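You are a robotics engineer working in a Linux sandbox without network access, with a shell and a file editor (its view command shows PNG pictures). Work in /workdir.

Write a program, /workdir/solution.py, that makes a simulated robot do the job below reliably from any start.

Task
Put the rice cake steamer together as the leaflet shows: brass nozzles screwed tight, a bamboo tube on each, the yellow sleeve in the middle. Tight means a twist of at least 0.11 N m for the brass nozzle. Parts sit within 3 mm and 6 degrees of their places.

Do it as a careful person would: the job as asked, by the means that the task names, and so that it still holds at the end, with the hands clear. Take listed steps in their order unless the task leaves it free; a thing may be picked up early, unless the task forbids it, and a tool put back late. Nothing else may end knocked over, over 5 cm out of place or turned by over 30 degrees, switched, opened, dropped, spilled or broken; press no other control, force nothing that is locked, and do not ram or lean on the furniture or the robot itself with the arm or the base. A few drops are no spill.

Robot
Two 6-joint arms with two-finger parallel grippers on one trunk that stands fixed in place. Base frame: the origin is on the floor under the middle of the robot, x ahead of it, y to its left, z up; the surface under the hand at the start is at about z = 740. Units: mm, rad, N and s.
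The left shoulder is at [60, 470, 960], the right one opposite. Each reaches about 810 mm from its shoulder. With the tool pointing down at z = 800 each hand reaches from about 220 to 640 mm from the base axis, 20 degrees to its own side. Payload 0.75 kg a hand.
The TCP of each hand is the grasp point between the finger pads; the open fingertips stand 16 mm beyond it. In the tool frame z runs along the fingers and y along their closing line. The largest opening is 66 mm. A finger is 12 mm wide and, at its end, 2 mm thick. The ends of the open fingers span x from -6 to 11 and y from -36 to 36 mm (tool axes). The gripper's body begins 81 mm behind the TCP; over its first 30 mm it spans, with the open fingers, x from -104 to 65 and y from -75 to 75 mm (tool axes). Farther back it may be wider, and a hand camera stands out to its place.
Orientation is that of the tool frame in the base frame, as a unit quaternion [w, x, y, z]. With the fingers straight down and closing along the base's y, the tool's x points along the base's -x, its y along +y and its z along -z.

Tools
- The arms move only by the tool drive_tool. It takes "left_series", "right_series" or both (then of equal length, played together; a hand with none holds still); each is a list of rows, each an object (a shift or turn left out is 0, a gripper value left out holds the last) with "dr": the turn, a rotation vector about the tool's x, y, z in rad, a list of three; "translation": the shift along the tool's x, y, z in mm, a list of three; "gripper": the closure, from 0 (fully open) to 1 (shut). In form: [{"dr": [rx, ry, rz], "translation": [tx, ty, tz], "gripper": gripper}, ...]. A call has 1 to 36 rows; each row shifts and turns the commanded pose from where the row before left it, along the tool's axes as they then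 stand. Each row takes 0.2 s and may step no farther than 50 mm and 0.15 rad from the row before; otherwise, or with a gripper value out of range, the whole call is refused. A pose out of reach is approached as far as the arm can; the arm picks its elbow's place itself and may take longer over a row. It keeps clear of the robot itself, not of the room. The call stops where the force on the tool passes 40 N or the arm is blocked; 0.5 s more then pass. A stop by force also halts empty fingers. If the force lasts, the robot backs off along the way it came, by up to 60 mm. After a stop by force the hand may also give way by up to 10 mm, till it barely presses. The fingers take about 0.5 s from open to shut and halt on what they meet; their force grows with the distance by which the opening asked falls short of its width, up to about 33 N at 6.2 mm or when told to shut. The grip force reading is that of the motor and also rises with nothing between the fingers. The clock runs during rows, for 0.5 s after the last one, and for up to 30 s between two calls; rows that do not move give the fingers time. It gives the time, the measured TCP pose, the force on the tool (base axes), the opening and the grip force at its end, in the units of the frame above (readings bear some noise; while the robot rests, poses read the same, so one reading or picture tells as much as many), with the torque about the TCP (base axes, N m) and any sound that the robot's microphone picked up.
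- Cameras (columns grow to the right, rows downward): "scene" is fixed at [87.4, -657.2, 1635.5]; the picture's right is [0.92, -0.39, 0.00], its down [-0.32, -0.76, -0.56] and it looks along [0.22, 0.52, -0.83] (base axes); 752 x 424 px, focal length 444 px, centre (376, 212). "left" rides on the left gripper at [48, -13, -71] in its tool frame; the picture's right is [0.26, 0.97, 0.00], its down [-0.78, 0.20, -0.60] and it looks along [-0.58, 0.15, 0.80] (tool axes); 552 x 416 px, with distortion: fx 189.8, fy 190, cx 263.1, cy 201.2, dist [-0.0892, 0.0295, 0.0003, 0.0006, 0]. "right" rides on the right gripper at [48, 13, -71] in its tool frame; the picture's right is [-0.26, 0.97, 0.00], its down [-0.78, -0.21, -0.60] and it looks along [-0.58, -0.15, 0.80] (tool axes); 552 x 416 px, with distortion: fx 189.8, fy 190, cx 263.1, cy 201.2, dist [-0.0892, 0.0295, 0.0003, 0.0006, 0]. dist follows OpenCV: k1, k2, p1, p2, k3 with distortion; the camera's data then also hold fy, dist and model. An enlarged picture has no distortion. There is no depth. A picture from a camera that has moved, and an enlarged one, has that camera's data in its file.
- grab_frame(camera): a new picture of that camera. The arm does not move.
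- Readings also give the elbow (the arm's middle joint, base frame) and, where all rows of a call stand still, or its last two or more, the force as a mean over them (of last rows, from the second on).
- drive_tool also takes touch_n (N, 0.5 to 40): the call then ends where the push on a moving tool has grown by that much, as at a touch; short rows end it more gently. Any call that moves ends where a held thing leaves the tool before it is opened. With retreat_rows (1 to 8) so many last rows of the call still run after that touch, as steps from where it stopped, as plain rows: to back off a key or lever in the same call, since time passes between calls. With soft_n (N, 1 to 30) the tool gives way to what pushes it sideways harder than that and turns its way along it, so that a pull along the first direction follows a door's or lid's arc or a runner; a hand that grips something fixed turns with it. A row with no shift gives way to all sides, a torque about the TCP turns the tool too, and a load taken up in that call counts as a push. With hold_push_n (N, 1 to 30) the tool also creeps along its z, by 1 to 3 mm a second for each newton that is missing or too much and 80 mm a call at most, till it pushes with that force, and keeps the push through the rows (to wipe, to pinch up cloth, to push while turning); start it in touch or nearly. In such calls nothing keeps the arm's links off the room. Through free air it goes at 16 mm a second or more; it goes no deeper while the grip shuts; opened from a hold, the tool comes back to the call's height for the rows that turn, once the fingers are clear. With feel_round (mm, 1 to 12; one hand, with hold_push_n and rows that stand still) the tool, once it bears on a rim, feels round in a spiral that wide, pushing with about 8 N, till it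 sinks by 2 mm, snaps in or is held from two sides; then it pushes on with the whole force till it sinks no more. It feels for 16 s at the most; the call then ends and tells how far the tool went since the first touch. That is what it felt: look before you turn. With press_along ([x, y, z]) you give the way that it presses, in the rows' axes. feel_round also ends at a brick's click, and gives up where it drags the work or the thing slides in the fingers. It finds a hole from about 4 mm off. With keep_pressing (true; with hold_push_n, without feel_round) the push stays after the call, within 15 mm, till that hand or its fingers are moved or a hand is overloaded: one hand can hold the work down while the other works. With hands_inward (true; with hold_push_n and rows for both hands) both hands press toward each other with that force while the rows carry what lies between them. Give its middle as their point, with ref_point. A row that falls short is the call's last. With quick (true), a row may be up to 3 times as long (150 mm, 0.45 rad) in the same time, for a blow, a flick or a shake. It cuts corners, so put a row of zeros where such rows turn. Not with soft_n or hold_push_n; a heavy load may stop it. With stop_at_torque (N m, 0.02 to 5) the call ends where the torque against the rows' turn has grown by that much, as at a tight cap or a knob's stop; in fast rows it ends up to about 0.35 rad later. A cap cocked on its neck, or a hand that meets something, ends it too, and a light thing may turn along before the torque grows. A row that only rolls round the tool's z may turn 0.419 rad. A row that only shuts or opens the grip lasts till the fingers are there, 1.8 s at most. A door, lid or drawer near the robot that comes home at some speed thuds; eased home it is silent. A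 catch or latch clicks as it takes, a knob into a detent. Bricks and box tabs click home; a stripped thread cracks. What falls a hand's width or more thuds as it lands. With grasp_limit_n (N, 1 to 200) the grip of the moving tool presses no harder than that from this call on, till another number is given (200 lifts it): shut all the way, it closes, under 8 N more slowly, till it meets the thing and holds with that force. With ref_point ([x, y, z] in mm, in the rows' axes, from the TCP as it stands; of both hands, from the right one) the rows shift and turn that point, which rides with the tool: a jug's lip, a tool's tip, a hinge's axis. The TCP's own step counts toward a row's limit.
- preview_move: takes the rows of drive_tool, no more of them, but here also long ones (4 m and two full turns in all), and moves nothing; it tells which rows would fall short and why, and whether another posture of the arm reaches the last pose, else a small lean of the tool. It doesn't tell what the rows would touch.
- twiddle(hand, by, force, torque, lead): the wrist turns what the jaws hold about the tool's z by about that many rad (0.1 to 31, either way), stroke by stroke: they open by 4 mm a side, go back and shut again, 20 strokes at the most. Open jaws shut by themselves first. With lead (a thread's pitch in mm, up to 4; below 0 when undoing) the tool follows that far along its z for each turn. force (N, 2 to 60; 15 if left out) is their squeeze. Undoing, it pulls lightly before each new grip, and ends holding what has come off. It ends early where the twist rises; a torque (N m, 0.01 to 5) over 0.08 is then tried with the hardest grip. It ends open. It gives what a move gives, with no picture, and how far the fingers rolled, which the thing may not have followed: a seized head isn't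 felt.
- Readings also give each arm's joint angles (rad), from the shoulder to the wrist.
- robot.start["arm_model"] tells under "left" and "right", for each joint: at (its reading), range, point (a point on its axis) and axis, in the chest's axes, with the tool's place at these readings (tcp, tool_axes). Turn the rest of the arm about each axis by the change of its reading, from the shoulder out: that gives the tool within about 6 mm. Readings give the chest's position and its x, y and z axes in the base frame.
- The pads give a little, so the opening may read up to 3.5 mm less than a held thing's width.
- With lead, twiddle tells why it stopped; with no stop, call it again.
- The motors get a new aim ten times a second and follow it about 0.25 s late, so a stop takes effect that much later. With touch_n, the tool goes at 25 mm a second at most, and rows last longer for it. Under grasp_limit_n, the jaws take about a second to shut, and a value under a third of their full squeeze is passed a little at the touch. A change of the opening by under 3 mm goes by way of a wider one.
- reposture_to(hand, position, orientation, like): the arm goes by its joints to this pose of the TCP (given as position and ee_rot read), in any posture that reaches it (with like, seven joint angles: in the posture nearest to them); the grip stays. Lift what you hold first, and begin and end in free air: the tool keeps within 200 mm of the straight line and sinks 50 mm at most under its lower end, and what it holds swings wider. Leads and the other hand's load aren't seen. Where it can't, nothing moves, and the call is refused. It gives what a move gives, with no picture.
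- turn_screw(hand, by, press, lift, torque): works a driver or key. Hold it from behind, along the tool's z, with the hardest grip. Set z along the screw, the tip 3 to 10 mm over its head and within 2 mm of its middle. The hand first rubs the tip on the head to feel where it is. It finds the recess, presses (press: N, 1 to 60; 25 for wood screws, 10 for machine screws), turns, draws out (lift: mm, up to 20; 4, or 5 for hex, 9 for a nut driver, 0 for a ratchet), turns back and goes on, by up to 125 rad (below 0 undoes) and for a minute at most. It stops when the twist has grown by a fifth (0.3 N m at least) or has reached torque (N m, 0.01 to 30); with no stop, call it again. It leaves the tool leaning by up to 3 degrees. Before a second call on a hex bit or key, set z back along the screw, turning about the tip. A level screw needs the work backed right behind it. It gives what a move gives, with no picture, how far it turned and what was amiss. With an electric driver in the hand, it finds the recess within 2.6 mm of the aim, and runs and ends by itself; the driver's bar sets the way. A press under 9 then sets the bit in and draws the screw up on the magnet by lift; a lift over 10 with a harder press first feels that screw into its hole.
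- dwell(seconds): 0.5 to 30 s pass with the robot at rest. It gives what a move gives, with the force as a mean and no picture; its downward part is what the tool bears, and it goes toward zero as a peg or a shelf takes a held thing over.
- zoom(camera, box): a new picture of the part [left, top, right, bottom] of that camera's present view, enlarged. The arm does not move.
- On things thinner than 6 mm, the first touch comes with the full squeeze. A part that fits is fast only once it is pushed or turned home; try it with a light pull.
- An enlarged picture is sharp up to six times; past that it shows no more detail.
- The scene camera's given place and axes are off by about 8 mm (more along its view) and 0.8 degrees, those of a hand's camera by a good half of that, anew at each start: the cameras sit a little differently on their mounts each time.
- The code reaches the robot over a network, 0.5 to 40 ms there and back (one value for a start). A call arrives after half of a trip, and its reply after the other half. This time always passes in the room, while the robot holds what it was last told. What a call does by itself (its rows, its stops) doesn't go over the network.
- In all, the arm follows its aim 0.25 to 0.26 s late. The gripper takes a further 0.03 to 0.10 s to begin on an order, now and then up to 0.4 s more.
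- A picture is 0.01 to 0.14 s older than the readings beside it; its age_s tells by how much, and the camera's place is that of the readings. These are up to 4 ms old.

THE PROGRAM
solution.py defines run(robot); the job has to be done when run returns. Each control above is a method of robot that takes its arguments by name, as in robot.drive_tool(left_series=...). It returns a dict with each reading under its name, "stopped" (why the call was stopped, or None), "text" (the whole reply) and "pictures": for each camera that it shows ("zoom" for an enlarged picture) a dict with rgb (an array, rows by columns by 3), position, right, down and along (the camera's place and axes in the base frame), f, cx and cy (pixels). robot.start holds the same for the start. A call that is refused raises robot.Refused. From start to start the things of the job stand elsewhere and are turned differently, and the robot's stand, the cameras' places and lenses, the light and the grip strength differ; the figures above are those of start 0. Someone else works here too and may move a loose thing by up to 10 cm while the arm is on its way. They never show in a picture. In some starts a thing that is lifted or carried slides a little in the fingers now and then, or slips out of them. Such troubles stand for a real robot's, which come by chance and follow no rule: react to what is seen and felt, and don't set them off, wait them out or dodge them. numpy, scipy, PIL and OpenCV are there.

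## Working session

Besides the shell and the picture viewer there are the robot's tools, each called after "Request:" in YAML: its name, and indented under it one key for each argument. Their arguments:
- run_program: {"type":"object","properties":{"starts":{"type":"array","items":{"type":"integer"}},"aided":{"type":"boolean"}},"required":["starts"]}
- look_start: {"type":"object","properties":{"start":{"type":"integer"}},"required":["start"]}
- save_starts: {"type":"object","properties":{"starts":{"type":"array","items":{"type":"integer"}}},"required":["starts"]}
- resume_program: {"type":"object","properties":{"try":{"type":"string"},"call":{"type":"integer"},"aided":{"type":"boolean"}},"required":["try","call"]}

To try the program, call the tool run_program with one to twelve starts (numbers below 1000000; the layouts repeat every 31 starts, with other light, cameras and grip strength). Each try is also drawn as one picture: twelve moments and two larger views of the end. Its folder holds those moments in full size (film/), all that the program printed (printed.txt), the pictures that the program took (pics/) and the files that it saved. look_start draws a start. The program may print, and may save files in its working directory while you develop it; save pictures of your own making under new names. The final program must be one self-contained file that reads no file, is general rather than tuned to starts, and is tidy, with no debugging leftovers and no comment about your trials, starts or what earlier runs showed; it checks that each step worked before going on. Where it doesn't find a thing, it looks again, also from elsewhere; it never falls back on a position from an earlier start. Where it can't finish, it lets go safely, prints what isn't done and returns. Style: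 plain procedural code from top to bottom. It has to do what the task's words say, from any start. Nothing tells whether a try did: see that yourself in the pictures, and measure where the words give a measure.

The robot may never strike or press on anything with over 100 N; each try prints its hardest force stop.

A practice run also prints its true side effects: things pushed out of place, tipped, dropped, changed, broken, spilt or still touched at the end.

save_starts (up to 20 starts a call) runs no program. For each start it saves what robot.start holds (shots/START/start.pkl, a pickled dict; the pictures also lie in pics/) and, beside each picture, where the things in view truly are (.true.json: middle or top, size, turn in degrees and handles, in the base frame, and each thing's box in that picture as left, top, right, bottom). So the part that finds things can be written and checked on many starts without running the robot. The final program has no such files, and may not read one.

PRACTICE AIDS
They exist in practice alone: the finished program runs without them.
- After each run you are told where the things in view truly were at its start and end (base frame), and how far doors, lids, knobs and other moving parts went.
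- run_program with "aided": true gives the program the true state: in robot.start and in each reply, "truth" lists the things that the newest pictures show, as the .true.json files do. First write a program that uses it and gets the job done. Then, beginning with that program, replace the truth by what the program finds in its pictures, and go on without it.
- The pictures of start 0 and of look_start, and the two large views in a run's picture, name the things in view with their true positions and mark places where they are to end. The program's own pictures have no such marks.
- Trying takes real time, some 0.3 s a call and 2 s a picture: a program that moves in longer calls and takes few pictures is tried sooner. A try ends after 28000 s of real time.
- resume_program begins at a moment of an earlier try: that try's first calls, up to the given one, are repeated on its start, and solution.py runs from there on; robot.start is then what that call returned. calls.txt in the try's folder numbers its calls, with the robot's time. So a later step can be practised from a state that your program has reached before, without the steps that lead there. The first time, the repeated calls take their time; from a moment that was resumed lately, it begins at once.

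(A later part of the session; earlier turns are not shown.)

```bash
cd /workdir; cat src/f_find.py
```

```text
# ---------------------------------------------------------------- finding the things in many views at once

CELL, LAYER, BORDER, FAINT_FIT, FAIR_FIT = 4.0, 8.0, 50, 0.2, 0.33
NEAREST_MIDDLE = 290  # a flat thing nearer to the robot than this would hang over the table's edge
MAP_X, MAP_Y = np.arange(0, 961, CELL), np.arange(-820, 861, CELL)
COLOURS = ("wood", "bamboo", "brass", "yellow", "red", "green", "dark")
OTHER_TILTS = {"nozzle": (((11, 21), 45, 0.55), ((90, 119, 180), 24, 0.3)), "sleeve": (((17,), 45, 0.4),), "tube": ()}


def tints(rgb, white):
    """Warmth, redness and brightness, against the grey of the table."""
    r, g, b = np.moveaxis(np.log(rgb + np.float32(5)) - white, -1, 0)
    return (r + g) / 2 - b, r - g, (r + g) / 2


def balance_colours(hand, views):
    """What grey and what wood look like to a hand's camera."""
    points = grid(np.arange(330, 700, 8), np.arange(-450, 600, 8), [TABLE])
    pixels = [(v, project(v, points)[0]) for v in views if v.hand == hand]
    rgb = np.vstack([lookup(v.rgb, u)[lookup(v.usable, u, False)] for v, u in pixels])
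    logs = np.log(rgb + np.float32(5))
    grey = logs[np.abs(logs[:, 0] - logs[:, 2]) < 0.35]
    S.arm[hand].white = np.median(grey - grey[:, 1:2], 0) + np.median(grey[:, 1])
    warmth, _, brightness = tints(rgb, S.arm[hand].white)
    S.arm[hand].wood = np.median(warmth[(warmth > 0.25) & (warmth < 0.65) & (brightness > -0.1)])


def colours(hand, rgb):
    """How well pixels match each of COLOURS, from 0 to 1."""
    warmth, redness, brightness = tints(rgb, S.arm[hand].white)
    warmth = warmth / S.arm[hand].wood

    def band(value, *knees):
        return np.interp(value, knees, (0, 1, 1, 0))

    golden = band(redness, -0.1, 0.03, 0.5, 0.65)
    return np.stack([band(warmth, 0.45, 0.7, 1.35, 1.7) * band(brightness, -0.9, -0.4, 8, 9) * (redness > -0.1),
                     band(warmth, 1.15, 1.4, 2.2, 2.9) * band(redness - 0.11 * warmth, -0.2, -0.1, 0.05, 0.1),
                     band(warmth, 1.4, 2.0, 4.0, 6.0) * golden, band(warmth, 2.2, 2.9, 20, 21) * golden,
                     band(redness, 0.45, 0.65, 8, 9), band(redness, -9, -8, -0.3, -0.15),
                     band(brightness, -9, -8, -1.0, -0.5) * band(warmth, -9, -8, 0.7, 1.4)], -1)


def overlay(views, z, sample):
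    """The weighted mean of what the views show in a level plane."""
    points = grid(MAP_X, MAP_Y, [z]).reshape(len(MAP_X), len(MAP_Y), 3)
    total, weights = None, np.full(points.shape[:2] + (1,), 0.05, np.float32)
    for view in views:
        x, y, _ = place(view.camera)
        near = tuple(slice(*np.searchsorted(axis, [c - 360, c + 360])) for axis, c in ((MAP_X, x + 120), (MAP_Y, y)))
        pixels = project(view, points[near])[0].astype(np.float32)
        weight = lookup(view.usable, pixels, False) * (250 / length(points[near] - place(view.camera)).clip(200)) ** 3
        values = sample(view, pixels) * weight[..., None].astype(np.float32)
        total = np.zeros(points.shape[:2] + values.shape[2:], values.dtype) if total is None else total
        total[near] += values
        weights[near] += weight[..., None]
    return total / weights


def colour_maps(views, top):
    """For each height up to top, in steps of LAYER: how well each of COLOURS shows there."""
    classes = {id(view): (255 * colours(view.hand, view.rgb)).astype(np.uint8) for view in views}
    return np.array([overlay(views, z, lambda view, pixels: lookup(classes[id(view)], pixels)).astype(np.uint8)
                     for z in np.arange(TABLE + LAYER, top, LAYER)])


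def shade(painted, colour):
    return painted[..., COLOURS.index(colour)] / np.float32(255)


def edge_map(views, z):
    """The edges in a level plane, as complex numbers with twice the direction across them."""
    def sample(view, pixels):
        fine = cv2.resize(pixels, None, fx=2, fy=2)
        gx, gy = (cv2.remap(g, fine, None, cv2.INTER_LINEAR).astype(np.float32) for g in (view.gx, view.gy))
        du, dv = np.moveaxis(cv2.Sobel(fine, -1, 0, 1) + np.complex64(1j) * cv2.Sobel(fine, -1, 1, 0), -1, 0)[..., None]
        doubled = ((gx * du + gy * dv) ** 2).sum(2) / (np.abs(du * dv.conj()) + 1e-6)[..., 0]
        doubled /= np.abs(doubled) + np.float32(1.5 * view.faint) ** 2
        return cv2.GaussianBlur(np.dstack([doubled.real, doubled.imag]), (0, 0), 1.4)[::2, ::2]

    return overlay(views, z, sample) @ [1, 1j]


def moved(image, offset):
    """The inner part of a map, as seen from an offset."""
    i, j = BORDER + int(round(offset[0] / CELL)), BORDER + int(round(offset[1] / CELL))
    return image[i:i + len(MAP_X) - 2 * BORDER, j:j + len(MAP_Y) - 2 * BORDER]


def peaks(scores, poses, count, apart, near=None):
    """The best scores and poses, given a map of scores for each pose at the origin; anywhere, or near a point."""
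    scores = np.array(scores, np.float32)
    best, which, found = scores.max(0), scores.argmax(0), []
    x, y = MAP_X[BORDER:-BORDER, None], MAP_Y[None, BORDER:-BORDER]
    if near is not None:
        best[np.hypot(x - near[0], y - near[1]) > 130] = -9
    for _ in range(count):
        i, j = np.unravel_index(best.argmax(), best.shape)
        found.append((best[i, j], at([x[i, 0], y[0, j], 0]) @ poses[which[i, j]]))
        best[np.hypot(x - x[i, 0], y - y[0, j]) < apart] = -9
    return found


def best_first(results):
    return sorted(results, key=lambda result: -result[0])


def flat_guesses(views, wood, kind, feet, near=None):
    """Poses at which the outer edge of a boiler, a lid or a board shows."""
    rim, found = FORMS[kind].lines[0], []
    rim = rim[np.abs(rim[:, 3:5]).max(1) > 0.99999][::3]
    for foot in feet:
        edges = edge_map(views, foot + rim[0, 2])
        poses, scores = at(foot * Z) @ about(Z, np.radians(np.arange(0, 180, 3))), []
        for T in poses:
            facing = (edges * np.exp(-2j * yaw_of(T))).real.astype(np.float32)
            score = sum(moved(facing, p) * float(ty**2 - tx**2) for p, (tx, ty) in zip(apply(T, rim[:, :3]), rim[:, 3:5]))
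            if "board" in kind:
                score += sum(moved(wood, 0.94 * p) - moved(wood, 1.08 * p) for p in apply(T, rim[:, :3]))
            else:
                score -= sum(moved(wood, 0.7 * p) for p in apply(T, rim[:, :3])) / 2
            scores.append(score / len(rim))
        found += peaks(scores, poses, 8, 35, near)
    return [T for _, T in best_first(found)]


def lid_guesses(painted, count=4):
    """Poses, however tilted, at which the lid's brass studs and dark tabs show on its bare plate."""
    def shown(layers, points):
        k, i, j = (np.rint((points[..., axis] - low) / step).astype(int).clip(0, size - 1) for axis, low, step, size
                   in zip((2, 0, 1), (TABLE + LAYER, MAP_X[0], MAP_Y[0]), (LAYER, CELL, CELL), layers.shape))
        return layers[k, i, j]

    wood, brass, dark = (shade(painted, colour) for colour in ("wood", "brass", "dark"))
    dots = np.array([layer - 1.5 * cv2.GaussianBlur(layer, (0, 0), 4) for layer in brass])
    dots *= (MAP_X > NEAREST_MIDDLE - 70)[:, None] & (MAP_X < 760)[:, None] & (np.abs(MAP_Y) < 660)
    k, i, j = np.unravel_index(np.argsort(-dots, None)[:1200], dots.shape)
    yaw, pitch, bank = np.radians(grid(range(0, 180, 5), range(-28, 29, 7), range(-60, 61, 10))).T
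    turns, found = about(Z, yaw) @ about(Y, pitch) @ about(X, bank) @ at(-(PLATE + 5) * Z), []
    studs, tabs = apply(turns, grid(STUDS, [0], [PLATE + 5])), apply(turns, grid((-10, 10), (-TAB_Y, TAB_Y), [PLATE + 9]))
    plate, filled = apply(turns, grid((-95, -35, 35, 95), (-25, 25), [PLATE + 3])), np.maximum(wood, np.maximum(brass, dark))
    lowest = apply(turns, solids(FORMS["lid"])[-1])[..., 2].min(1)
    for p in np.c_[MAP_X[i], MAP_Y[j], TABLE + LAYER * (k + 1)]:
        score = shown(dots, studs + p).min(1) + shown(dark, tabs + p).mean(1) / 2 - shown(filled, plate + p).mean(1) / 2
        score -= (p[2] + lowest < TABLE - 8) | (p[2] + lowest > TABLE + RIM + 15)
        found.append((score.max(), at(p) @ turns[score.argmax()]))
    guesses = []
    for _, T in best_first(found):
        if len(guesses) < count and all(length(place(T) - place(other)) > 12 for other in guesses):
            guesses.append(T)
    return guesses


def resting_poses(kind, tilts, yaws):
    """A round part over the origin, tilted and turned, with its lowest point at height 0."""
    poses = np.array([about(Z, np.radians(yaw)) @ about(Y, np.radians(tilt)) @ at(-HEIGHT[kind] / 3 * Z)
                      for tilt in tilts for yaw in (yaws if tilt % 180 else [0])])
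    return at(-apply(poses, np.vstack(solids(FORMS[kind])))[..., 2:].min(1) * Z) @ poses


def round_guesses(layers, kind, feet, count):
    """Poses at which a round part is filled with its colour, but not what lies beside it."""
    def rings(grow, beyond):
        return np.vstack([ring(radius + grow, z)[::4, :3] for _, _, radius, foot, top in FORMS[kind].rods
                          for z in np.linspace(foot - beyond, top + beyond, int((top - foot) / 16) + 2)])

    def mean_at(points):
        heights = np.clip(np.rint((points[:, 2] - TABLE) / LAYER).astype(int) - 1, 0, len(layers) - 1)
        return sum(moved(layers[k], p) for k, p in zip(heights, points)) / len(points)

    found = []
    for foot in feet:
        for tilt in (0,) if kind == "nozzle" else (0, 90):
            poses, scores = at(foot * Z) @ resting_poses(kind, [tilt], range(0, 180, 12)), []
            for T in poses:
                hull = cv2.convexHull(apply(T, np.vstack(solids(FORMS[kind])))[:, :2].astype(np.float32))
                beside = [p for p in apply(T, np.vstack([rings(8, -3), rings(-4, 9)]))
                          if cv2.pointPolygonTest(hull, p[:2].tolist(), True) < -5]
                scores.append(mean_at(apply(T, rings(-4, -3))) - 0.6 * mean_at(np.array(beside)))
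            found += peaks(scores, poses, count, 26)
    return best_first(found)


def nearest(views, p, count):
    """The views that show a point best."""
    shown = [v for v in views if lookup(v.usable, project(v, p[None])[0], False)[0]]
    return sorted(shown, key=lambda v: length(place(v.camera) - p))[:count]


def best_fit(views, kind, poses, tilt, others):
    """The share and the pose of the best fit near any of the guessed poses."""
    views = nearest(views, apply(poses[0], np.vstack(solids(FORMS[kind]))).mean(0), 6 if kind in HEIGHT else 10)
    across = np.arange(-12, 13, 3)
    poses = scan(views, FORMS[kind], poses, grid(across, across, (-8, -4, 0, 4, 8)), 3, others)
    fits = [fit(views, FORMS[kind], T, (4, 4, 4), tilt, (4, 3, 2, 1.5), others) for T in poses]
    return best_first((share, T) for T, share in fits)[0]


def clashes(kind, T, others):
    """Whether a round part would share its place with another thing."""
    core = apply(T, grid((-6, 0, 6), (-6, 0, 6), np.linspace(5, HEIGHT[kind] - 5, 8)))
    return any(inside(o.form, apply(inverse(o.pose), core)).any() for o in others)


def flat_candidates(views, painted, thing):
    """Where a boiler, a lid or a board may be. A lid with parts on it stays on the boiler, and near its old place."""
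    kind, wood, on_boiler = thing.kind, shade(painted, "wood")[0], TABLE + RIM - SKIRT
    if thing is S.lid and S.lid_on and mounted_parts():
        return flat_guesses(views, wood, kind, [on_boiler], place(thing.pose))[:6]
    feet = [TABLE] if thing is not S.lid else [TABLE, TABLE + BOARD] + [on_boiler] * (S.table is not None)
    rivals = [place(o.pose) for o in but(thing, S.boards if thing in S.boards else [S.boiler, S.lid])]
    guesses = [T for T in flat_guesses(views, wood, kind, feet) if T[0, 3] > NEAREST_MIDDLE
               and all(length(place(T) - p) > 110 or abs(T[2, 3] - p[2]) > 30 for p in rivals)]
    return guesses[:3] + (lid_guesses(painted) if thing is S.lid else [])


def search_flat(views, painted, thing):
    """The shares and poses of the best few fits of a boiler, a lid or a board."""
    others = but(thing, [S.boiler, S.lid] + S.boards)
    if thing is S.lid:
        bank, pitch, yaw = grid((0, -0.09, 0.09), (0, -0.06, 0.06), (0, -0.04, 0.04)).T
        turns, tilt = about(Z, yaw) @ about(Y, pitch) @ about(X, bank), (4, 4, 3)
    else:
        yaws = {"boiler": (0,), "nozzle board": (0, 180), "tube board": (0, 90, 180, 270)}[thing.kind]
        turns, tilt = about(Z, np.radians(yaws)), (0, 0, 3)
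    return [best_fit(views, thing.kind, T @ turns, tilt, others) for T in flat_candidates(views, painted, thing)]


def find_flat(views, painted, thing):
    """One that was seen before is taken to be where it was, unless it fits clearly better elsewhere."""
    before, results = thing.pose, [(FAINT_FIT, None)]
    if before is not None:
        tilt = (3, 3, 3) if thing is S.lid else (0, 0, 3)
        share, T = best_fit(views, thing.kind, [before], tilt, but(thing, S.things))
        results += [(share + 0.08, T), (FAINT_FIT + (0.01 * S.lid_on if thing is S.lid else 0.08), before)]
    if best_first(results)[0][0] < 0.48:
        results += search_flat(views, painted, thing)
    found = best_first(results)[0][1]
    if found is None:
        raise Trouble(f"the {thing} isn't found")
    thing.pose = found
    if thing is S.lid and before is not None:
        S.lid.pose = lid_like(before)
        follow_lid()


def fit_round(views, kind, guess, others):
    """A short part may also lean on a board's edge, and a nozzle may lie in several ways."""
    share, T = best_fit(views, kind, [guess], (4, 4, 8 * (tilt_of(guess) > 1)), others)
    for tilts, step, enough in OTHER_TILTS[kind]:
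        if share < enough and tilt_of(guess) < 1:
            poses = at(place(guess) - 3 * Z) @ resting_poses(kind, tilts, range(0, 360, step))
            share, T = best_first([(share, T), best_fit(views, kind, poses, (8, 8, 8), others)])[0]
    return share, T


def find_round(views, painted, things, feet, others):
    """Find the loose round parts. The surest guesses take their places first."""
    results, others = [], list(others)
    for kind, colour in dict.fromkeys((t.kind, t.colour) for t in things):
        wanted = [t for t in things if t.colour == colour]
        layers = shade(painted, colour)
        for filled, guess in round_guesses(layers, kind, feet, 3 * len(wanted) + 1):
            afloat = guess[2, 3] > TABLE + RIM - SKIRT and not over(S.boiler, place(guess), 20)
            if filled < 0.12 or afloat or clashes(kind, guess, others):
                continue
            share, T = fit_round(views, kind, guess, others)
            results.append((share * filled**0.3, share, T, wanted))
            thing = next((t for t in wanted if t.pose is None), None)
            if share > 0.4 and not clashes(kind, T, others):
                thing.pose = T
                others.append(thing)
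                if thing is wanted[-1]:
                    break
    for _, share, T, wanted in best_first(results):
        thing = next((t for t in wanted if t.pose is None), None)
        if thing and share > FAINT_FIT and not clashes(thing.kind, T, others):
            thing.pose = T
            others.append(thing)


def confirm(views, thing):
    """Measure a thing where it is believed to be; forget its place if it isn't there."""
    if thing.pose is not None:
        share, T = best_fit(views, thing.kind, [thing.pose], (3, 3, 3), but(thing, S.things))
        thing.pose = T if share > FAIR_FIT else None


def straighten(thing):
    """Let a thing rest exactly on the table or on a board. Tells whether it stands level there."""
    if thing.pose[2, 2] < -0.5 and thing.kind in ("tube", "sleeve"):
        thing.pose = thing.pose @ at(HEIGHT[thing.kind] * Z) @ about(X, np.pi)
    foot = place(thing.pose)
    levels = [TABLE] if thing in S.boards else level_at(foot + ring(8, 0)[:, :3])
    level = min(levels, key=lambda z: abs(z - foot[2]))
    stands = abs(foot[2] - level) < 15 and tilt_of(thing.pose) < np.radians(9 if thing.kind in HEIGHT else 2)
    if stands:
        x, y, _ = apply(thing.pose, HEIGHT.get(thing.kind, 0) / 2 * Z)
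        thing.pose = at([x, y, level]) @ about(Z, yaw_of(thing.pose))
    elif thing.kind in HEIGHT:
        cloud = apply(thing.pose, thing_cloud(thing))
        air = (cloud[:, 2] - level_at(cloud)).min()
        thing.pose = at(-air * Z * (abs(air) < 6)) @ thing.pose
    return stands


def find_things(views):
    """Check the believed places of the loose things, and search for those that aren't there."""
    painted = colour_maps(views, 865 if S.table is None else 930)
    if S.lid_on:
        find_flat(views, painted, S.lid)
        S.lid_on = bool(S.lid.pose[2, 3] > TABLE + RIM / 2)
    if S.lid_on:
        S.boiler.pose = on_the_table(S.lid.pose)
    for thing in S.boards if S.lid_on else [S.boiler, S.lid] + S.boards:
        find_flat(views, painted, thing)
    for thing in loose_parts():
        confirm(views, thing)
    lost = [t for t in S.things if t.pose is None]
    feet = [TABLE + BOARD / 2] + [TABLE + RIM - SKIRT + PLATE] * S.lid_on
    find_round(views, painted, lost, feet, but(None, S.things))


def find_clutter(spots):
    """Discs that cover what else stands on the table, from the spots of it that the views share."""
    spots = spots[(spots[:, 2] > TABLE + 25) & (spots[:, 2] < TABLE + 450) & (spots[:, 0] > 450)]
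    for thing in but(None, S.things + S.boards):
        box, local = np.vstack(solids(thing.form)), apply(inverse(thing.pose), spots)
        spots = spots[((local < box.min(0) - 25) | (local > box.max(0) + 25)).any(1)]
    crowded = (length(spots[:, None] - spots) < 60).sum(1) >= 3
    return [ring(25, z + 25, x, y)[::4, :3] for x, y, z in spots[crowded]]
```

```bash
cd /workdir; cat src/i_act.py; cat dev.py
```

```text
# ---------------------------------------------------------------- looking, picking and putting

CLOSE_REACHES, GOOD_FIT = (5, 3, 2, 1.2, 0.8, 0.6), 0.42
LET_GO_BELOW = {"lid": 4.5, "nozzle": 2.5, "tube": 12, "sleeve": 12}  # heights from which a part finds its seat


def look(hand, things):
    """An enlarged view of these things."""
    blank = S.arm[hand].blank
    points = apply(inverse(camera_of(hand, motors(hand))), np.vstack([corners(t) for t in things]))
    size = np.array(blank.usable.shape[::-1], float)
    pixels = project(blank, points)[0].clip(0, size)
    half = size / 2 * np.clip(((np.ptp(pixels, axis=0) + 40) / size).max(), 0.2, 1)
    centre = np.clip((pixels.min(0) + pixels.max(0)) / 2, half, size - half)
    return hand_view(hand, snapshot(hand, np.r_[centre - half, centre + half]))


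def measure(view, thing, shift, tilt, variants=np.eye(4)[None]):
    """Fit a thing to a close view. If it doesn't fit well, it is searched for nearby, also in turned variants."""
    others = but(thing, S.things)
    T, share = fit([view], thing.form, thing.pose, shift, tilt, CLOSE_REACHES, others)
    if share < 0.6:
        poses, across = at(place(thing.pose)) @ variants @ at(-place(thing.pose)) @ thing.pose, np.arange(-14, 15, 2)
        for heights in ([0], (-10, -5, 5, 10)):
            for guess in scan([view], thing.form, poses, grid(across, across, heights), 2, others):
                other, better = fit([view], thing.form, guess, shift, tilt, CLOSE_REACHES[1:], others)
                T, share = (other, better) if better > share + 0.04 else (T, share)
    if share < GOOD_FIT:
        raise Trouble(f"the {thing} isn't seen where it should be")
    thing.pose = T
    if thing is S.lid:
        follow_lid()


def measure_resting(view, thing):
    flat, lying = thing.kind not in HEIGHT, tilt_of(thing.pose) > 1
    level = tilt_of(thing.pose) < 0.02 and thing.stud is None and thing is not S.lid
    spin, turns = 3 * (flat or lying), (0, -4, 4, -8, 8) if flat else (0, -12, 12, -24, 24, -36, 36) if lying else (0,)
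    measure(view, thing, (4, 4, 1.5 if level else 2), (0, 0, spin) if level else (2, 2, spin), about(Z, np.radians(turns)))


def measure_held(hand, view):
    """The thing may have slid or swung between the pads."""
    S.held.pose = tool(hand) @ S.hold
    swings = np.array([frame(turn(angle * tool(hand)[:3, 1]), 0 * Z) for angle in np.radians(np.arange(-20, 21, 5))])
    measure(view, S.held, (3, 3, 3), (4, 4, 3 * (S.held is S.lid)), swings)
    S.hold = inverse(tool(hand)) @ S.held.pose


def hover_over(thing, T):
    """The tool pose T, raised till the fingertips are over the thing."""
    extra = 0 if thing.kind in HEIGHT else 20
    return at((corners(thing)[:, 2].max() + 16 + 12 + extra - T[2, 3]) * Z) @ T


def close_on(hand, thing, size):
    jaws(hand, 0)
    if not max(1, size - 4.5) < opening(hand) < size + 2.5:
        raise Trouble(f"the fingers didn't close on the {thing}")


def grasp(way):
    """Measure a thing from just above, and grip it. Tells whether it stood near enough to the plan for that."""
    hand, thing, size = way.hand, way.thing, GRIPS[way.thing.kind].size
    grip = inverse(thing.pose) @ way.start @ way.grip
    take_turn(hand)
    travel(hand, hover_over(thing, thing.pose @ grip), size + OPEN_WIDE)
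    measure_resting(look(hand, [thing]), thing)
    T = thing.pose @ grip
    if gap(T, way.start @ way.grip)[0] > 7:
        if thing is S.boiler:  # from so near, any two long edges may pass for its walls
            raise Trouble("the boiler isn't where it was")
        return False
    settle(hand, hover_over(thing, T), within=2.5)
    line(hand, at(5 * Z) @ T, 50)
    settle(hand, T, within=0.9)
    close_on(hand, thing, size)
    S.held, S.hold, S.taken_at = thing, inverse(way.grip), T
    return True


def release(hand, spare):
    """Let go, and lift the fingers clear."""
    thing, S.held = S.held, None
    thing.pose = tool(hand) @ S.hold
    jaws(hand, GRIPS[thing.kind].size + spare)
    line(hand, hover_over(thing, tool(hand)), 60)


def lower(hand, goal, entry, floor=0.0):
    """Lower the held thing till it is down at the floor or bears on something, and give its height over the goal.

    Just over the height of entry it waits till it is in line. A joint may stick for a few steps in free air."""
    def offset():
        return (apply(tool(hand), place(S.hold)) - place(goal)) @ axes

    axes = goal[:3, :3] if tilt_of(goal) < 0.1 else np.eye(3)
    stalled, waits, free_sag = 0, 5 * (entry > 0), S.arm[hand].sag
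    while offset()[2] > floor + 0.6 and stalled < (6 if S.reply[hand + "_wrist_force"][2] > 8 else 16):
        before = offset()[2]
        step = np.clip(before - 3, 2.5, 16) if before < entry - 4 else 3.5 if before > entry + 6 else 2.5
        if waits and entry + 0.5 < before < entry + 4 and length(offset()[:2]) > 0.8:
            step, waits = 0.3, waits - 1
        step_to(hand, at(max(before - step, floor - 1) * axes[:, 2]) @ goal @ inverse(S.hold))
        sunk = before - offset()[2]
        stalled = 0 if sunk > 0.6 * step else stalled + min(step - sunk, step)
    S.arm[hand].sag = free_sag
    return offset()[2]


def aim_at(view, under, relative):
    """Measure what a thing is to go on, and give the goal that lies so from it. The rest of the steamer moves along."""
    before = under.pose
    measure_resting(view, under)
    if under is S.boiler and gap(before, under.pose)[0] < 3:
        under.pose = between(before, under.pose, 0.5)  # the held lid hides most of the boiler
    goal = under.pose @ relative
    if under.stud is not None:
        join_lid_and_boiler(at(place(under.pose - before) * (1, 1, 0)) @ S.lid.pose)
    return goal


def put(way):
    """Bring the held thing over its goal, measure both there, and lower it. If it sticks, try a little aside."""
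    hand, thing, under, goal = way.hand, way.thing, way.under, way.goal
    relative, limit = (inverse(under.pose) @ goal, LET_GO_BELOW[thing.kind]) if under else (None, 7)

    def above(T):
        return at((way.entry + HOVER) * Z) @ T @ inverse(S.hold)

    def go(T):
        travel(hand, T)
        thing.pose = tool(hand) @ S.hold

    in_sight = under and showing(hand, opening(hand), above(goal)[None], [under])[0] > 0.35
    if under and not in_sight:
        across = np.arange(-120, 121, 30)
        shifts = grid(across, across, (40, 80))
        outlook = viewpoint([under], [hand], at(shifts) @ above(goal), length(shifts) / 80)
        if outlook:
            go(outlook.pose)
            goal = aim_at(look(hand, [under]), under, relative)
    for attempt in range(7):
        go(above(goal))
        view = look(hand, [thing, under] if in_sight else [thing])
        measure_held(hand, view)
        goal = aim_at(view, under, relative) if in_sight else goal
        if gap(S.hold, inverse(way.grip))[1] > 0.35:
            raise Trouble(f"the {thing} has swung in the fingers")
        aim = at(apply(about(Z, 2.5 * attempt), 2 * X * (attempt > 1))) @ goal
        settle(hand, above(aim), place(S.hold), 2.5)
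        left = lower(hand, aim, way.entry, -7 * (thing is S.lid))
        if left < -6.4:
            raise Trouble(f"nothing bears the {thing}")
        if left > limit:
            thing.pose = tool(hand) @ S.hold
            measure_held(hand, look(hand, [thing]))
            left = (thing.pose - goal)[2, 3]
        needs_new_grip = thing is S.lid and gap(S.hold, inverse(way.grip))[0] > 4 and left < SKIRT + 4
        if left < limit or needs_new_grip:
            return
    raise Trouble(f"the {thing} doesn't go down into its place")


def is_in_place(view, part):
    """The part is sought on its seat, and also above it."""
    fits = [fit([view], part.form, at(z * Z) @ part.pose, (2, 2, 2), (1.5, 1.5, 0), CLOSE_REACHES, but(part, S.things))
            for z in (0, 6, 14, 28)]
    seated = max([share for T, share in fits if sits_on(part.stud, part.kind, T)], default=0)
    return bool(seated > max(FAIR_FIT, max(share for _, share in fits) - 0.03))


def carry(way):
    """Move a thing, and see that it has come to rest as it should."""
    hand, thing = way.hand, way.thing
    if not grasp(way):
        return
    thing.stud, thing.turned, thing.tight = None, 0.0, False
    put(way)
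    release(hand, OPEN_NARROW if way.under else OPEN_WIDE)
    if thing is S.lid:
        S.lid_on, S.checked = True, False
    elif way.under:
        thing.stud = way.stud
        follow_lid()
        S.checked = is_in_place(look(hand, [thing]), thing) and bool(loose_parts())
    else:
        if tilt_of(thing.pose) < 1:
            thing.pose = at([*apply(thing.pose, 10 * Z)[:2], level_at(place(thing.pose))])
        measure_resting(look(hand, [thing]), thing)
        straighten(thing)


def drag(way, goal):
    """Slide the boiler over the table, by its wall or by a thing that sits on it."""
    hand, thing = way.hand, way.thing
    if not grasp(way):
        return
    start, S.taken_at = tool(hand) @ S.hold, None
    goal = at((start - goal)[2, 3] * Z) @ goal
    lift = at(6 * Z * (thing is S.boiler))
    far, angle = gap(start, goal)
    poses = [lift @ between(start, goal, share) @ inverse(S.hold) for share in eased((far + 150 * angle) / 9)]
    drive(hand, backward(hand, np.array(poses)))
    settle(hand, goal @ inverse(S.hold), place(S.hold), 2.5)
    release(hand, OPEN_NARROW)
    if S.lid_on:
        join_lid_and_boiler(thing.pose)
        S.checked = False
    else:
        thing.pose = on_the_table(thing.pose)
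        measure_resting(look_down_on([thing]), thing)


def look_down_on(things):
    """A view of the boiler, or of the lid and the boiler, from well above."""
    heading, lean, distance = grid(np.radians(np.arange(0, 360, 30)), np.radians((0, 14, 28)), (130, 170, 210)).T
    poses = pointing(middle(things[0]), yaw_of(things[0].pose) + heading, lean) @ at(-distance[:, None] * Z)
    outlook = viewpoint(things, list(SIDE), poses, distance / 60)
    if outlook is None:
        raise Trouble(f"no camera gets a view of the {things[0]}")
    take_turn(outlook.hand)
    travel(outlook.hand, outlook.pose, WIDEST)
    return look(outlook.hand, things + mounted_parts())


# ---------------------------------------------------------------- screwing

PITCH, STROKE = 1.5, 5.4
SPIGOT, DISC = Bag(height=31.5, size=18), Bag(height=20, size=40)  # where a nozzle is gripped for turning
FREE_TURN, WHOLE_TURN = 5.2 * np.pi, 6.2 * np.pi  # a nozzle turns freely at least so far, and is down after so far
WRIST_STIFFNESS = 7.3  # N m for each rad that the last joint lags behind its aim
TWIST_SNUG, TWIST_TIGHT, TWIST_MOST = 0.1, 0.16, 0.26  # N m; the job asks for 0.11


def twist(hand):
    return SIDE[hand] * (motors(hand)[5] - S.arm[hand].aim[5]) * WRIST_STIFFNESS


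def turn_nozzle(hand, nozzle, angle):
    """Gives the twist that the nozzle then takes."""
    roll(hand, angle, angle * PITCH / (2 * np.pi))
    nozzle.turned += angle
    return twist(hand) - np.mean(S.arm[hand].idle_twists)


def run_down(hand, nozzle):
    """One quick stroke by the spigot, where the pads slip before they can do harm. Tells whether the nozzle is snug."""
    end, twists = nozzle.turned + STROKE, [0]
    while nozzle.turned < end - 0.01:
        step = 0.8 if nozzle.turned < FREE_TURN and twists[-1] < TWIST_SNUG else 0.27
        twists.append(turn_nozzle(hand, nozzle, min(step, end - nozzle.turned)))
        if (min(twists[-2:]) > TWIST_SNUG or twists[-1] > 1.4 * TWIST_SNUG or nozzle.turned > WHOLE_TURN
                or opening(hand) < SPIGOT.size - 2.5):
            return True
    return False


def tighten(hand, nozzle):
    """One slow stroke by the disc, where the pads have more leverage. Tells whether the nozzle is tight."""
    end, twists = nozzle.turned + STROKE - 0.12, []
    while nozzle.turned < end:
        twists.append(turn_nozzle(hand, nozzle, 0.12 if len(twists) > 2 and max(twists[-3:]) < 0.08 else 0.04))
        if twists[-1] > TWIST_MOST or sum(twists[-6:]) / 6 > TWIST_TIGHT:
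            return True
    return False


def screw(nozzle):
    """Screw a nozzle down, stroke by stroke, till the twist shows that it is tight."""
    hand = min(SIDE, key=lambda hand: length(place(nozzle.pose) - shoulder(hand)))
    wrist = backward(hand, pointing(place(nozzle.pose) + SPIGOT.height * Z))[5] - S.arm[hand].offsets[5]

    def pose(height):
        return pointing(apply(nozzle.pose, 16 * Z) + (height - 16) * Z, STROKE / 2 - SIDE[hand] * wrist)

    def remeasure():
        measure(look(hand, [nozzle]), nozzle, (3, 3, 2), (2, 2, 0))

    take_turn(hand)
    travel(hand, pose(SPIGOT.height + 30), SPIGOT.size + OPEN_NARROW)
    remeasure()
    snug = False
    for _ in range(9):
        grip = DISC if snug or nozzle.turned > WHOLE_TURN else SPIGOT
        if grip is DISC:
            jaws(hand, DISC.size + OPEN_NARROW)
        line(hand, pose(grip.height + 4), 40)
        settle(hand, pose(grip.height), within=0.5)
        roll(hand, 0.1)
        S.arm[hand].idle_twists.append(twist(hand))
        close_on(hand, nozzle, grip.size)
        if grip is SPIGOT:
            roll(hand, 0, 2.0)
            snug, tight = run_down(hand, nozzle), False
        else:
            tight = tighten(hand, nozzle)
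        jaws(hand, grip.size + OPEN_NARROW)
        rise(hand, SPIGOT.height + 9 - grip.height, 40)
        roll(hand, SIDE[hand] * motors(hand)[5] - STROKE / 2)
        remeasure()
        offset = place(nozzle.pose) - place(seat("nozzle", nozzle.stud))
        if tight and offset[2] < (0.9 if nozzle.turned > FREE_TURN else 0.6) * THREAD:
            nozzle.tight = True
            join_lid_and_boiler(at(offset) @ S.lid.pose)
            return
    raise Trouble("a nozzle doesn't come up tight")


import pickle as _pk, time as _tm, resource as _rs
np.set_printoptions(suppress=True,precision=2,linewidth=200)
RESUME=None
_tr=open('trace.txt','w')
def note(*a): print(f"{getattr(S.robot,'n',0)} {S.reply['time']:.0f}s",*a,file=_tr,flush=True)
_print=print
def print(*a,**k):
    _print(*a,**k)
    if 'file' not in k: note('PRINT',*a)
class Logged:
    def __init__(s,robot,n=0):
        s.r=robot;s.start=robot.start;s.Refused=robot.Refused;s.n=n;s.truth=robot.start.get('truth');s.f=open('log.pkl','wb');s.put('start',{},robot.start)
    def put(s,name,k,r):
        r=dict(r)
        r['pictures']={c:{**p,'rgb':cv2.imencode('.png',p['rgb'],[cv2.IMWRITE_PNG_COMPRESSION,1])[1]} for c,p in r.get('pictures',{}).items()}
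        _pk.dump((name,k,r),s.f);s.f.flush()
    def __getattr__(s,name):
        def f(**k):
            r=getattr(s.r,name)(**k);s.n+=1;s.put(name,k,r)
            if r.get('pictures') and 'truth' in r: s.truth=r['truth']
            if r.get('stopped') or r.get('sound'): note('EVENT',r.get('stopped'),r.get('sound'))
            return r
        return f
def state(): return {**{k:v for k,v in vars(S).items() if k not in('robot','reply','things','boards','boiler','lid','held')},'all':[{k:v for k,v in vars(t).items() if k!='form'} for t in S.things+S.boards]}
def setstate(d):
    al=[]
    for v in d.pop('all'): t=Thing(v['kind'],v['colour']);vars(t).update(v);al.append(t)
    vars(S).update(d);S.things,S.boards=al[:-2],al[-2:];S.boiler,S.lid=al[:2];S.held=None
def sketch(view,t,name):
    a=view.rgb.copy();a[~view.usable]//=2
    p,_=visible_edges(view,t.form,t.pose,but(t,S.things))
    for u in project(view,p)[0]: cv2.circle(a,tuple(int(v*16) for v in u),12,(255,0,255),-1,cv2.LINE_AA,4)
    cv2.imwrite(f'd{S.robot.n:04d}_{name}.jpg',a[...,::-1])
def pp(T): return f"{np.round(T[:3,3],1)} z{np.round(np.degrees(T[:2,2]),1)} yaw{np.degrees(np.arctan2(T[1,0],T[0,0])):.1f}"
def true_of(t):
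    c=[u for u in S.robot.truth or [] if u['name'].endswith(t.kind) and (t.colour or '') in u['name']]
    if not c: return ''
    u=min(c,key=lambda u:length(middle(t)-u['centre']));return f"TRUE {u['centre']} {u['yaw']} T{u['tilt']}".replace('.0','')
def wrap(name):
    def deco(f):
        old=globals()[name];globals()[name]=lambda *a,**k:f(old,*a,**k)
    return deco
_last=[0]
@wrap('fit')
def _(old,*a,**k):
    r=old(*a,**k);_last[0]=max(_last[0],r[1]);return r
@wrap('measure')
def _(old,view,t,*a,**k):
    b=t.pose;_last[0]=0
    try: return old(view,t,*a,**k)
    finally: sketch(view,t,t.kind);note('  meas',t,pp(t.pose),'d',np.round(place(t.pose)-place(b),1),f'{_last[0]:.2f}',true_of(t))
@wrap('next_step')
def _(old):
    if S.reply['time']>CAP: raise Cap()
    _pk.dump(state(),open(f'ck{S.robot.n}.pkl','wb'));r=old();note('STEP',r and r[0],f'cpu {_tm.process_time():.0f}',f'lid {lid_offset():.1f}' if S.lid_on else '');return r
@wrap('grasp')
def _(old,w):
    note(' grasp',w.hand,w.thing,f'lean {np.degrees(np.pi-tilt_of(w.grip)):.0f} cost {w.cost:.1f}',pp(w.start),'to',pp(w.goal) if hasattr(w,'goal') else '')
    r=old(w);note('  gripped',r,opening(w.hand),S.reply[w.hand+'_grasp_force']);return r
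@wrap('lower')
def _(old,h,g,e,*a):
    del _st[:];n=S.robot.n;r=old(h,g,e,*a);o=np.array([apply(inverse(g)@T,place(S.hold)) for T in _st or [tool(h)]]);k=np.argmin(abs(o[:,2]-e))
    note(f'  lowered {r:.1f} in {S.robot.n-n} at entry {length(o[k,:2]):.1f} end {length(o[-1,:2]):.1f}',S.reply[h+'_wrist_force']);return r
_st=[]
@wrap('step_to')
def _(old,h,T):
    old(h,T);_st.append(tool(h))
@wrap('survey')
def _(old):
    n=S.troubles
    try: return old()
    finally:
        note('SURVEY',n,[np.degrees(a.offsets).round(1).tolist() for a in S.arm.values()])
        for t in S.things: note('   ',t,t.stud,t.pose is not None and pp(t.pose))
_tw=[]
@wrap('twist')
def _(old,h):
    r=old(h);_tw.append(r);return r
for _n in ('run_down','tighten'):
    @wrap(_n)
    def _(old,h,t,_n=_n):
        del _tw[:-1];p=place(tool(h));r=old(h,t);i=np.mean(S.arm[h].idle_twists)
        note(f'  stroke {_n} {h} {t.turned/6.283:.2f} {r} idle {_tw[0]:.2f}/{i:.2f}',np.round(100*(np.array(_tw[1:])-i)).astype(int),np.round(place(tool(h))-p,1),opening(h),S.reply[h+'_grasp_force']);return r
CAP=2400
class Cap(Exception): pass
@wrap('begin')
def _(old,robot):
    if not RESUME: return old(robot)
    setstate(_pk.load(open(f'/workdir/runs/{RESUME[0]}/ck{RESUME[1]}.pkl','rb')));S.robot=robot;S.reply=robot.start
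@wrap('run')
def _(old,robot):
    try: old(Logged(robot,RESUME[1] if RESUME else 0))
    except Cap: print('CAP',what_is_left())
    finally: print(f"time {S.reply['time']:.0f} cpu {_tm.process_time():.0f} MB {_rs.getrusage(0).ru_maxrss/1000:.0f}")
@wrap('let_go')
def _(old):
    import sys,traceback
    if sys.exc_info()[0] and not isinstance(sys.exc_info()[1],Trouble): traceback.print_exc(file=_tr)
    old()
@wrap('lid_is_seated')
def _(old,v):
    r=old(v);sketch(v,S.boiler,'handles');note('  seated',r,f'{lid_offset():.1f} {np.degrees(tilt_of(S.lid.pose)):.1f}',pp(S.boiler.pose),true_of(S.boiler));return r
@wrap('is_in_place')
def _(old,v,t):
    _last[0]=0;r=old(v,t);sketch(v,t,'placed'+t.kind);note('  in place',t,r,f'{_last[0]:.2f}',true_of(t));return r
DROPS=0
_rng=[None];_dropped=[0]
@wrap('put')
def _(old,way):
    if _rng[0] is None: _rng[0]=np.random.default_rng(int(abs(S.robot.start['left_position'][0]*10))+SEED)
    p={'lid':.3,'nozzle':.3,'tube':.4,'sleeve':.45}[way.thing.kind]
    _drop[0]=_rng[0].integers(2,26) if _dropped[0]<DROPS and _rng[0].random()<p else None
    try: return old(way)
    finally: _drop[0]=None
_drop=[None];SEED=0
@wrap('send')
def _(old,h,rows):
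    if _drop[0] is not None and S.held:
        k=_drop[0]
        if k<len(rows):
            _drop[0]=None;_dropped[0]+=1;t=S.held
            old(h,rows[:k]+[{**rows[k],'gripper':float(max(0,1-(opening(h)+8)/66))}]+rows[k+1:k+3]);forget_aim(h)
            note('INDUCED',t,pp(tool(h)@S.hold));S.held=None
            raise Trouble('induced drop')
        _drop[0]-=len(rows)
    old(h,rows)
FAKE=1
_done=set()
@wrap('aim_at')
def _(old,view,under,rel):
    g=old(view,under,rel)
    if FAKE and under is S.boiler and 'seat' not in _done:
        k=int(abs(S.robot.start['left_position'][0]*10))%4;note('FALSE SEAT',k);return g@at([(0,8,0),(0,-8,0),(8,0,0),(-7,5,0)][k])
    return g
@wrap('check_steamer')
def _(old):
    _done.add('seat');return old()
@wrap('step_for_room')
def _(old):
    n=sum(t.kind!='nozzle' for t in mounted_parts())
    if FAKE and n in (1,2,4) and n not in _done:
        _done.add(n);d={1:(-30,10,0),2:(35,-10,0),4:(-35,0,0)}[n];path=slide_path(S.boiler.pose,at(d)@S.boiler.pose);note('FAKE DRAG',pp(path[-1]))
        return 'fake drag',lambda:bring_boiler(path)
    return old()
```

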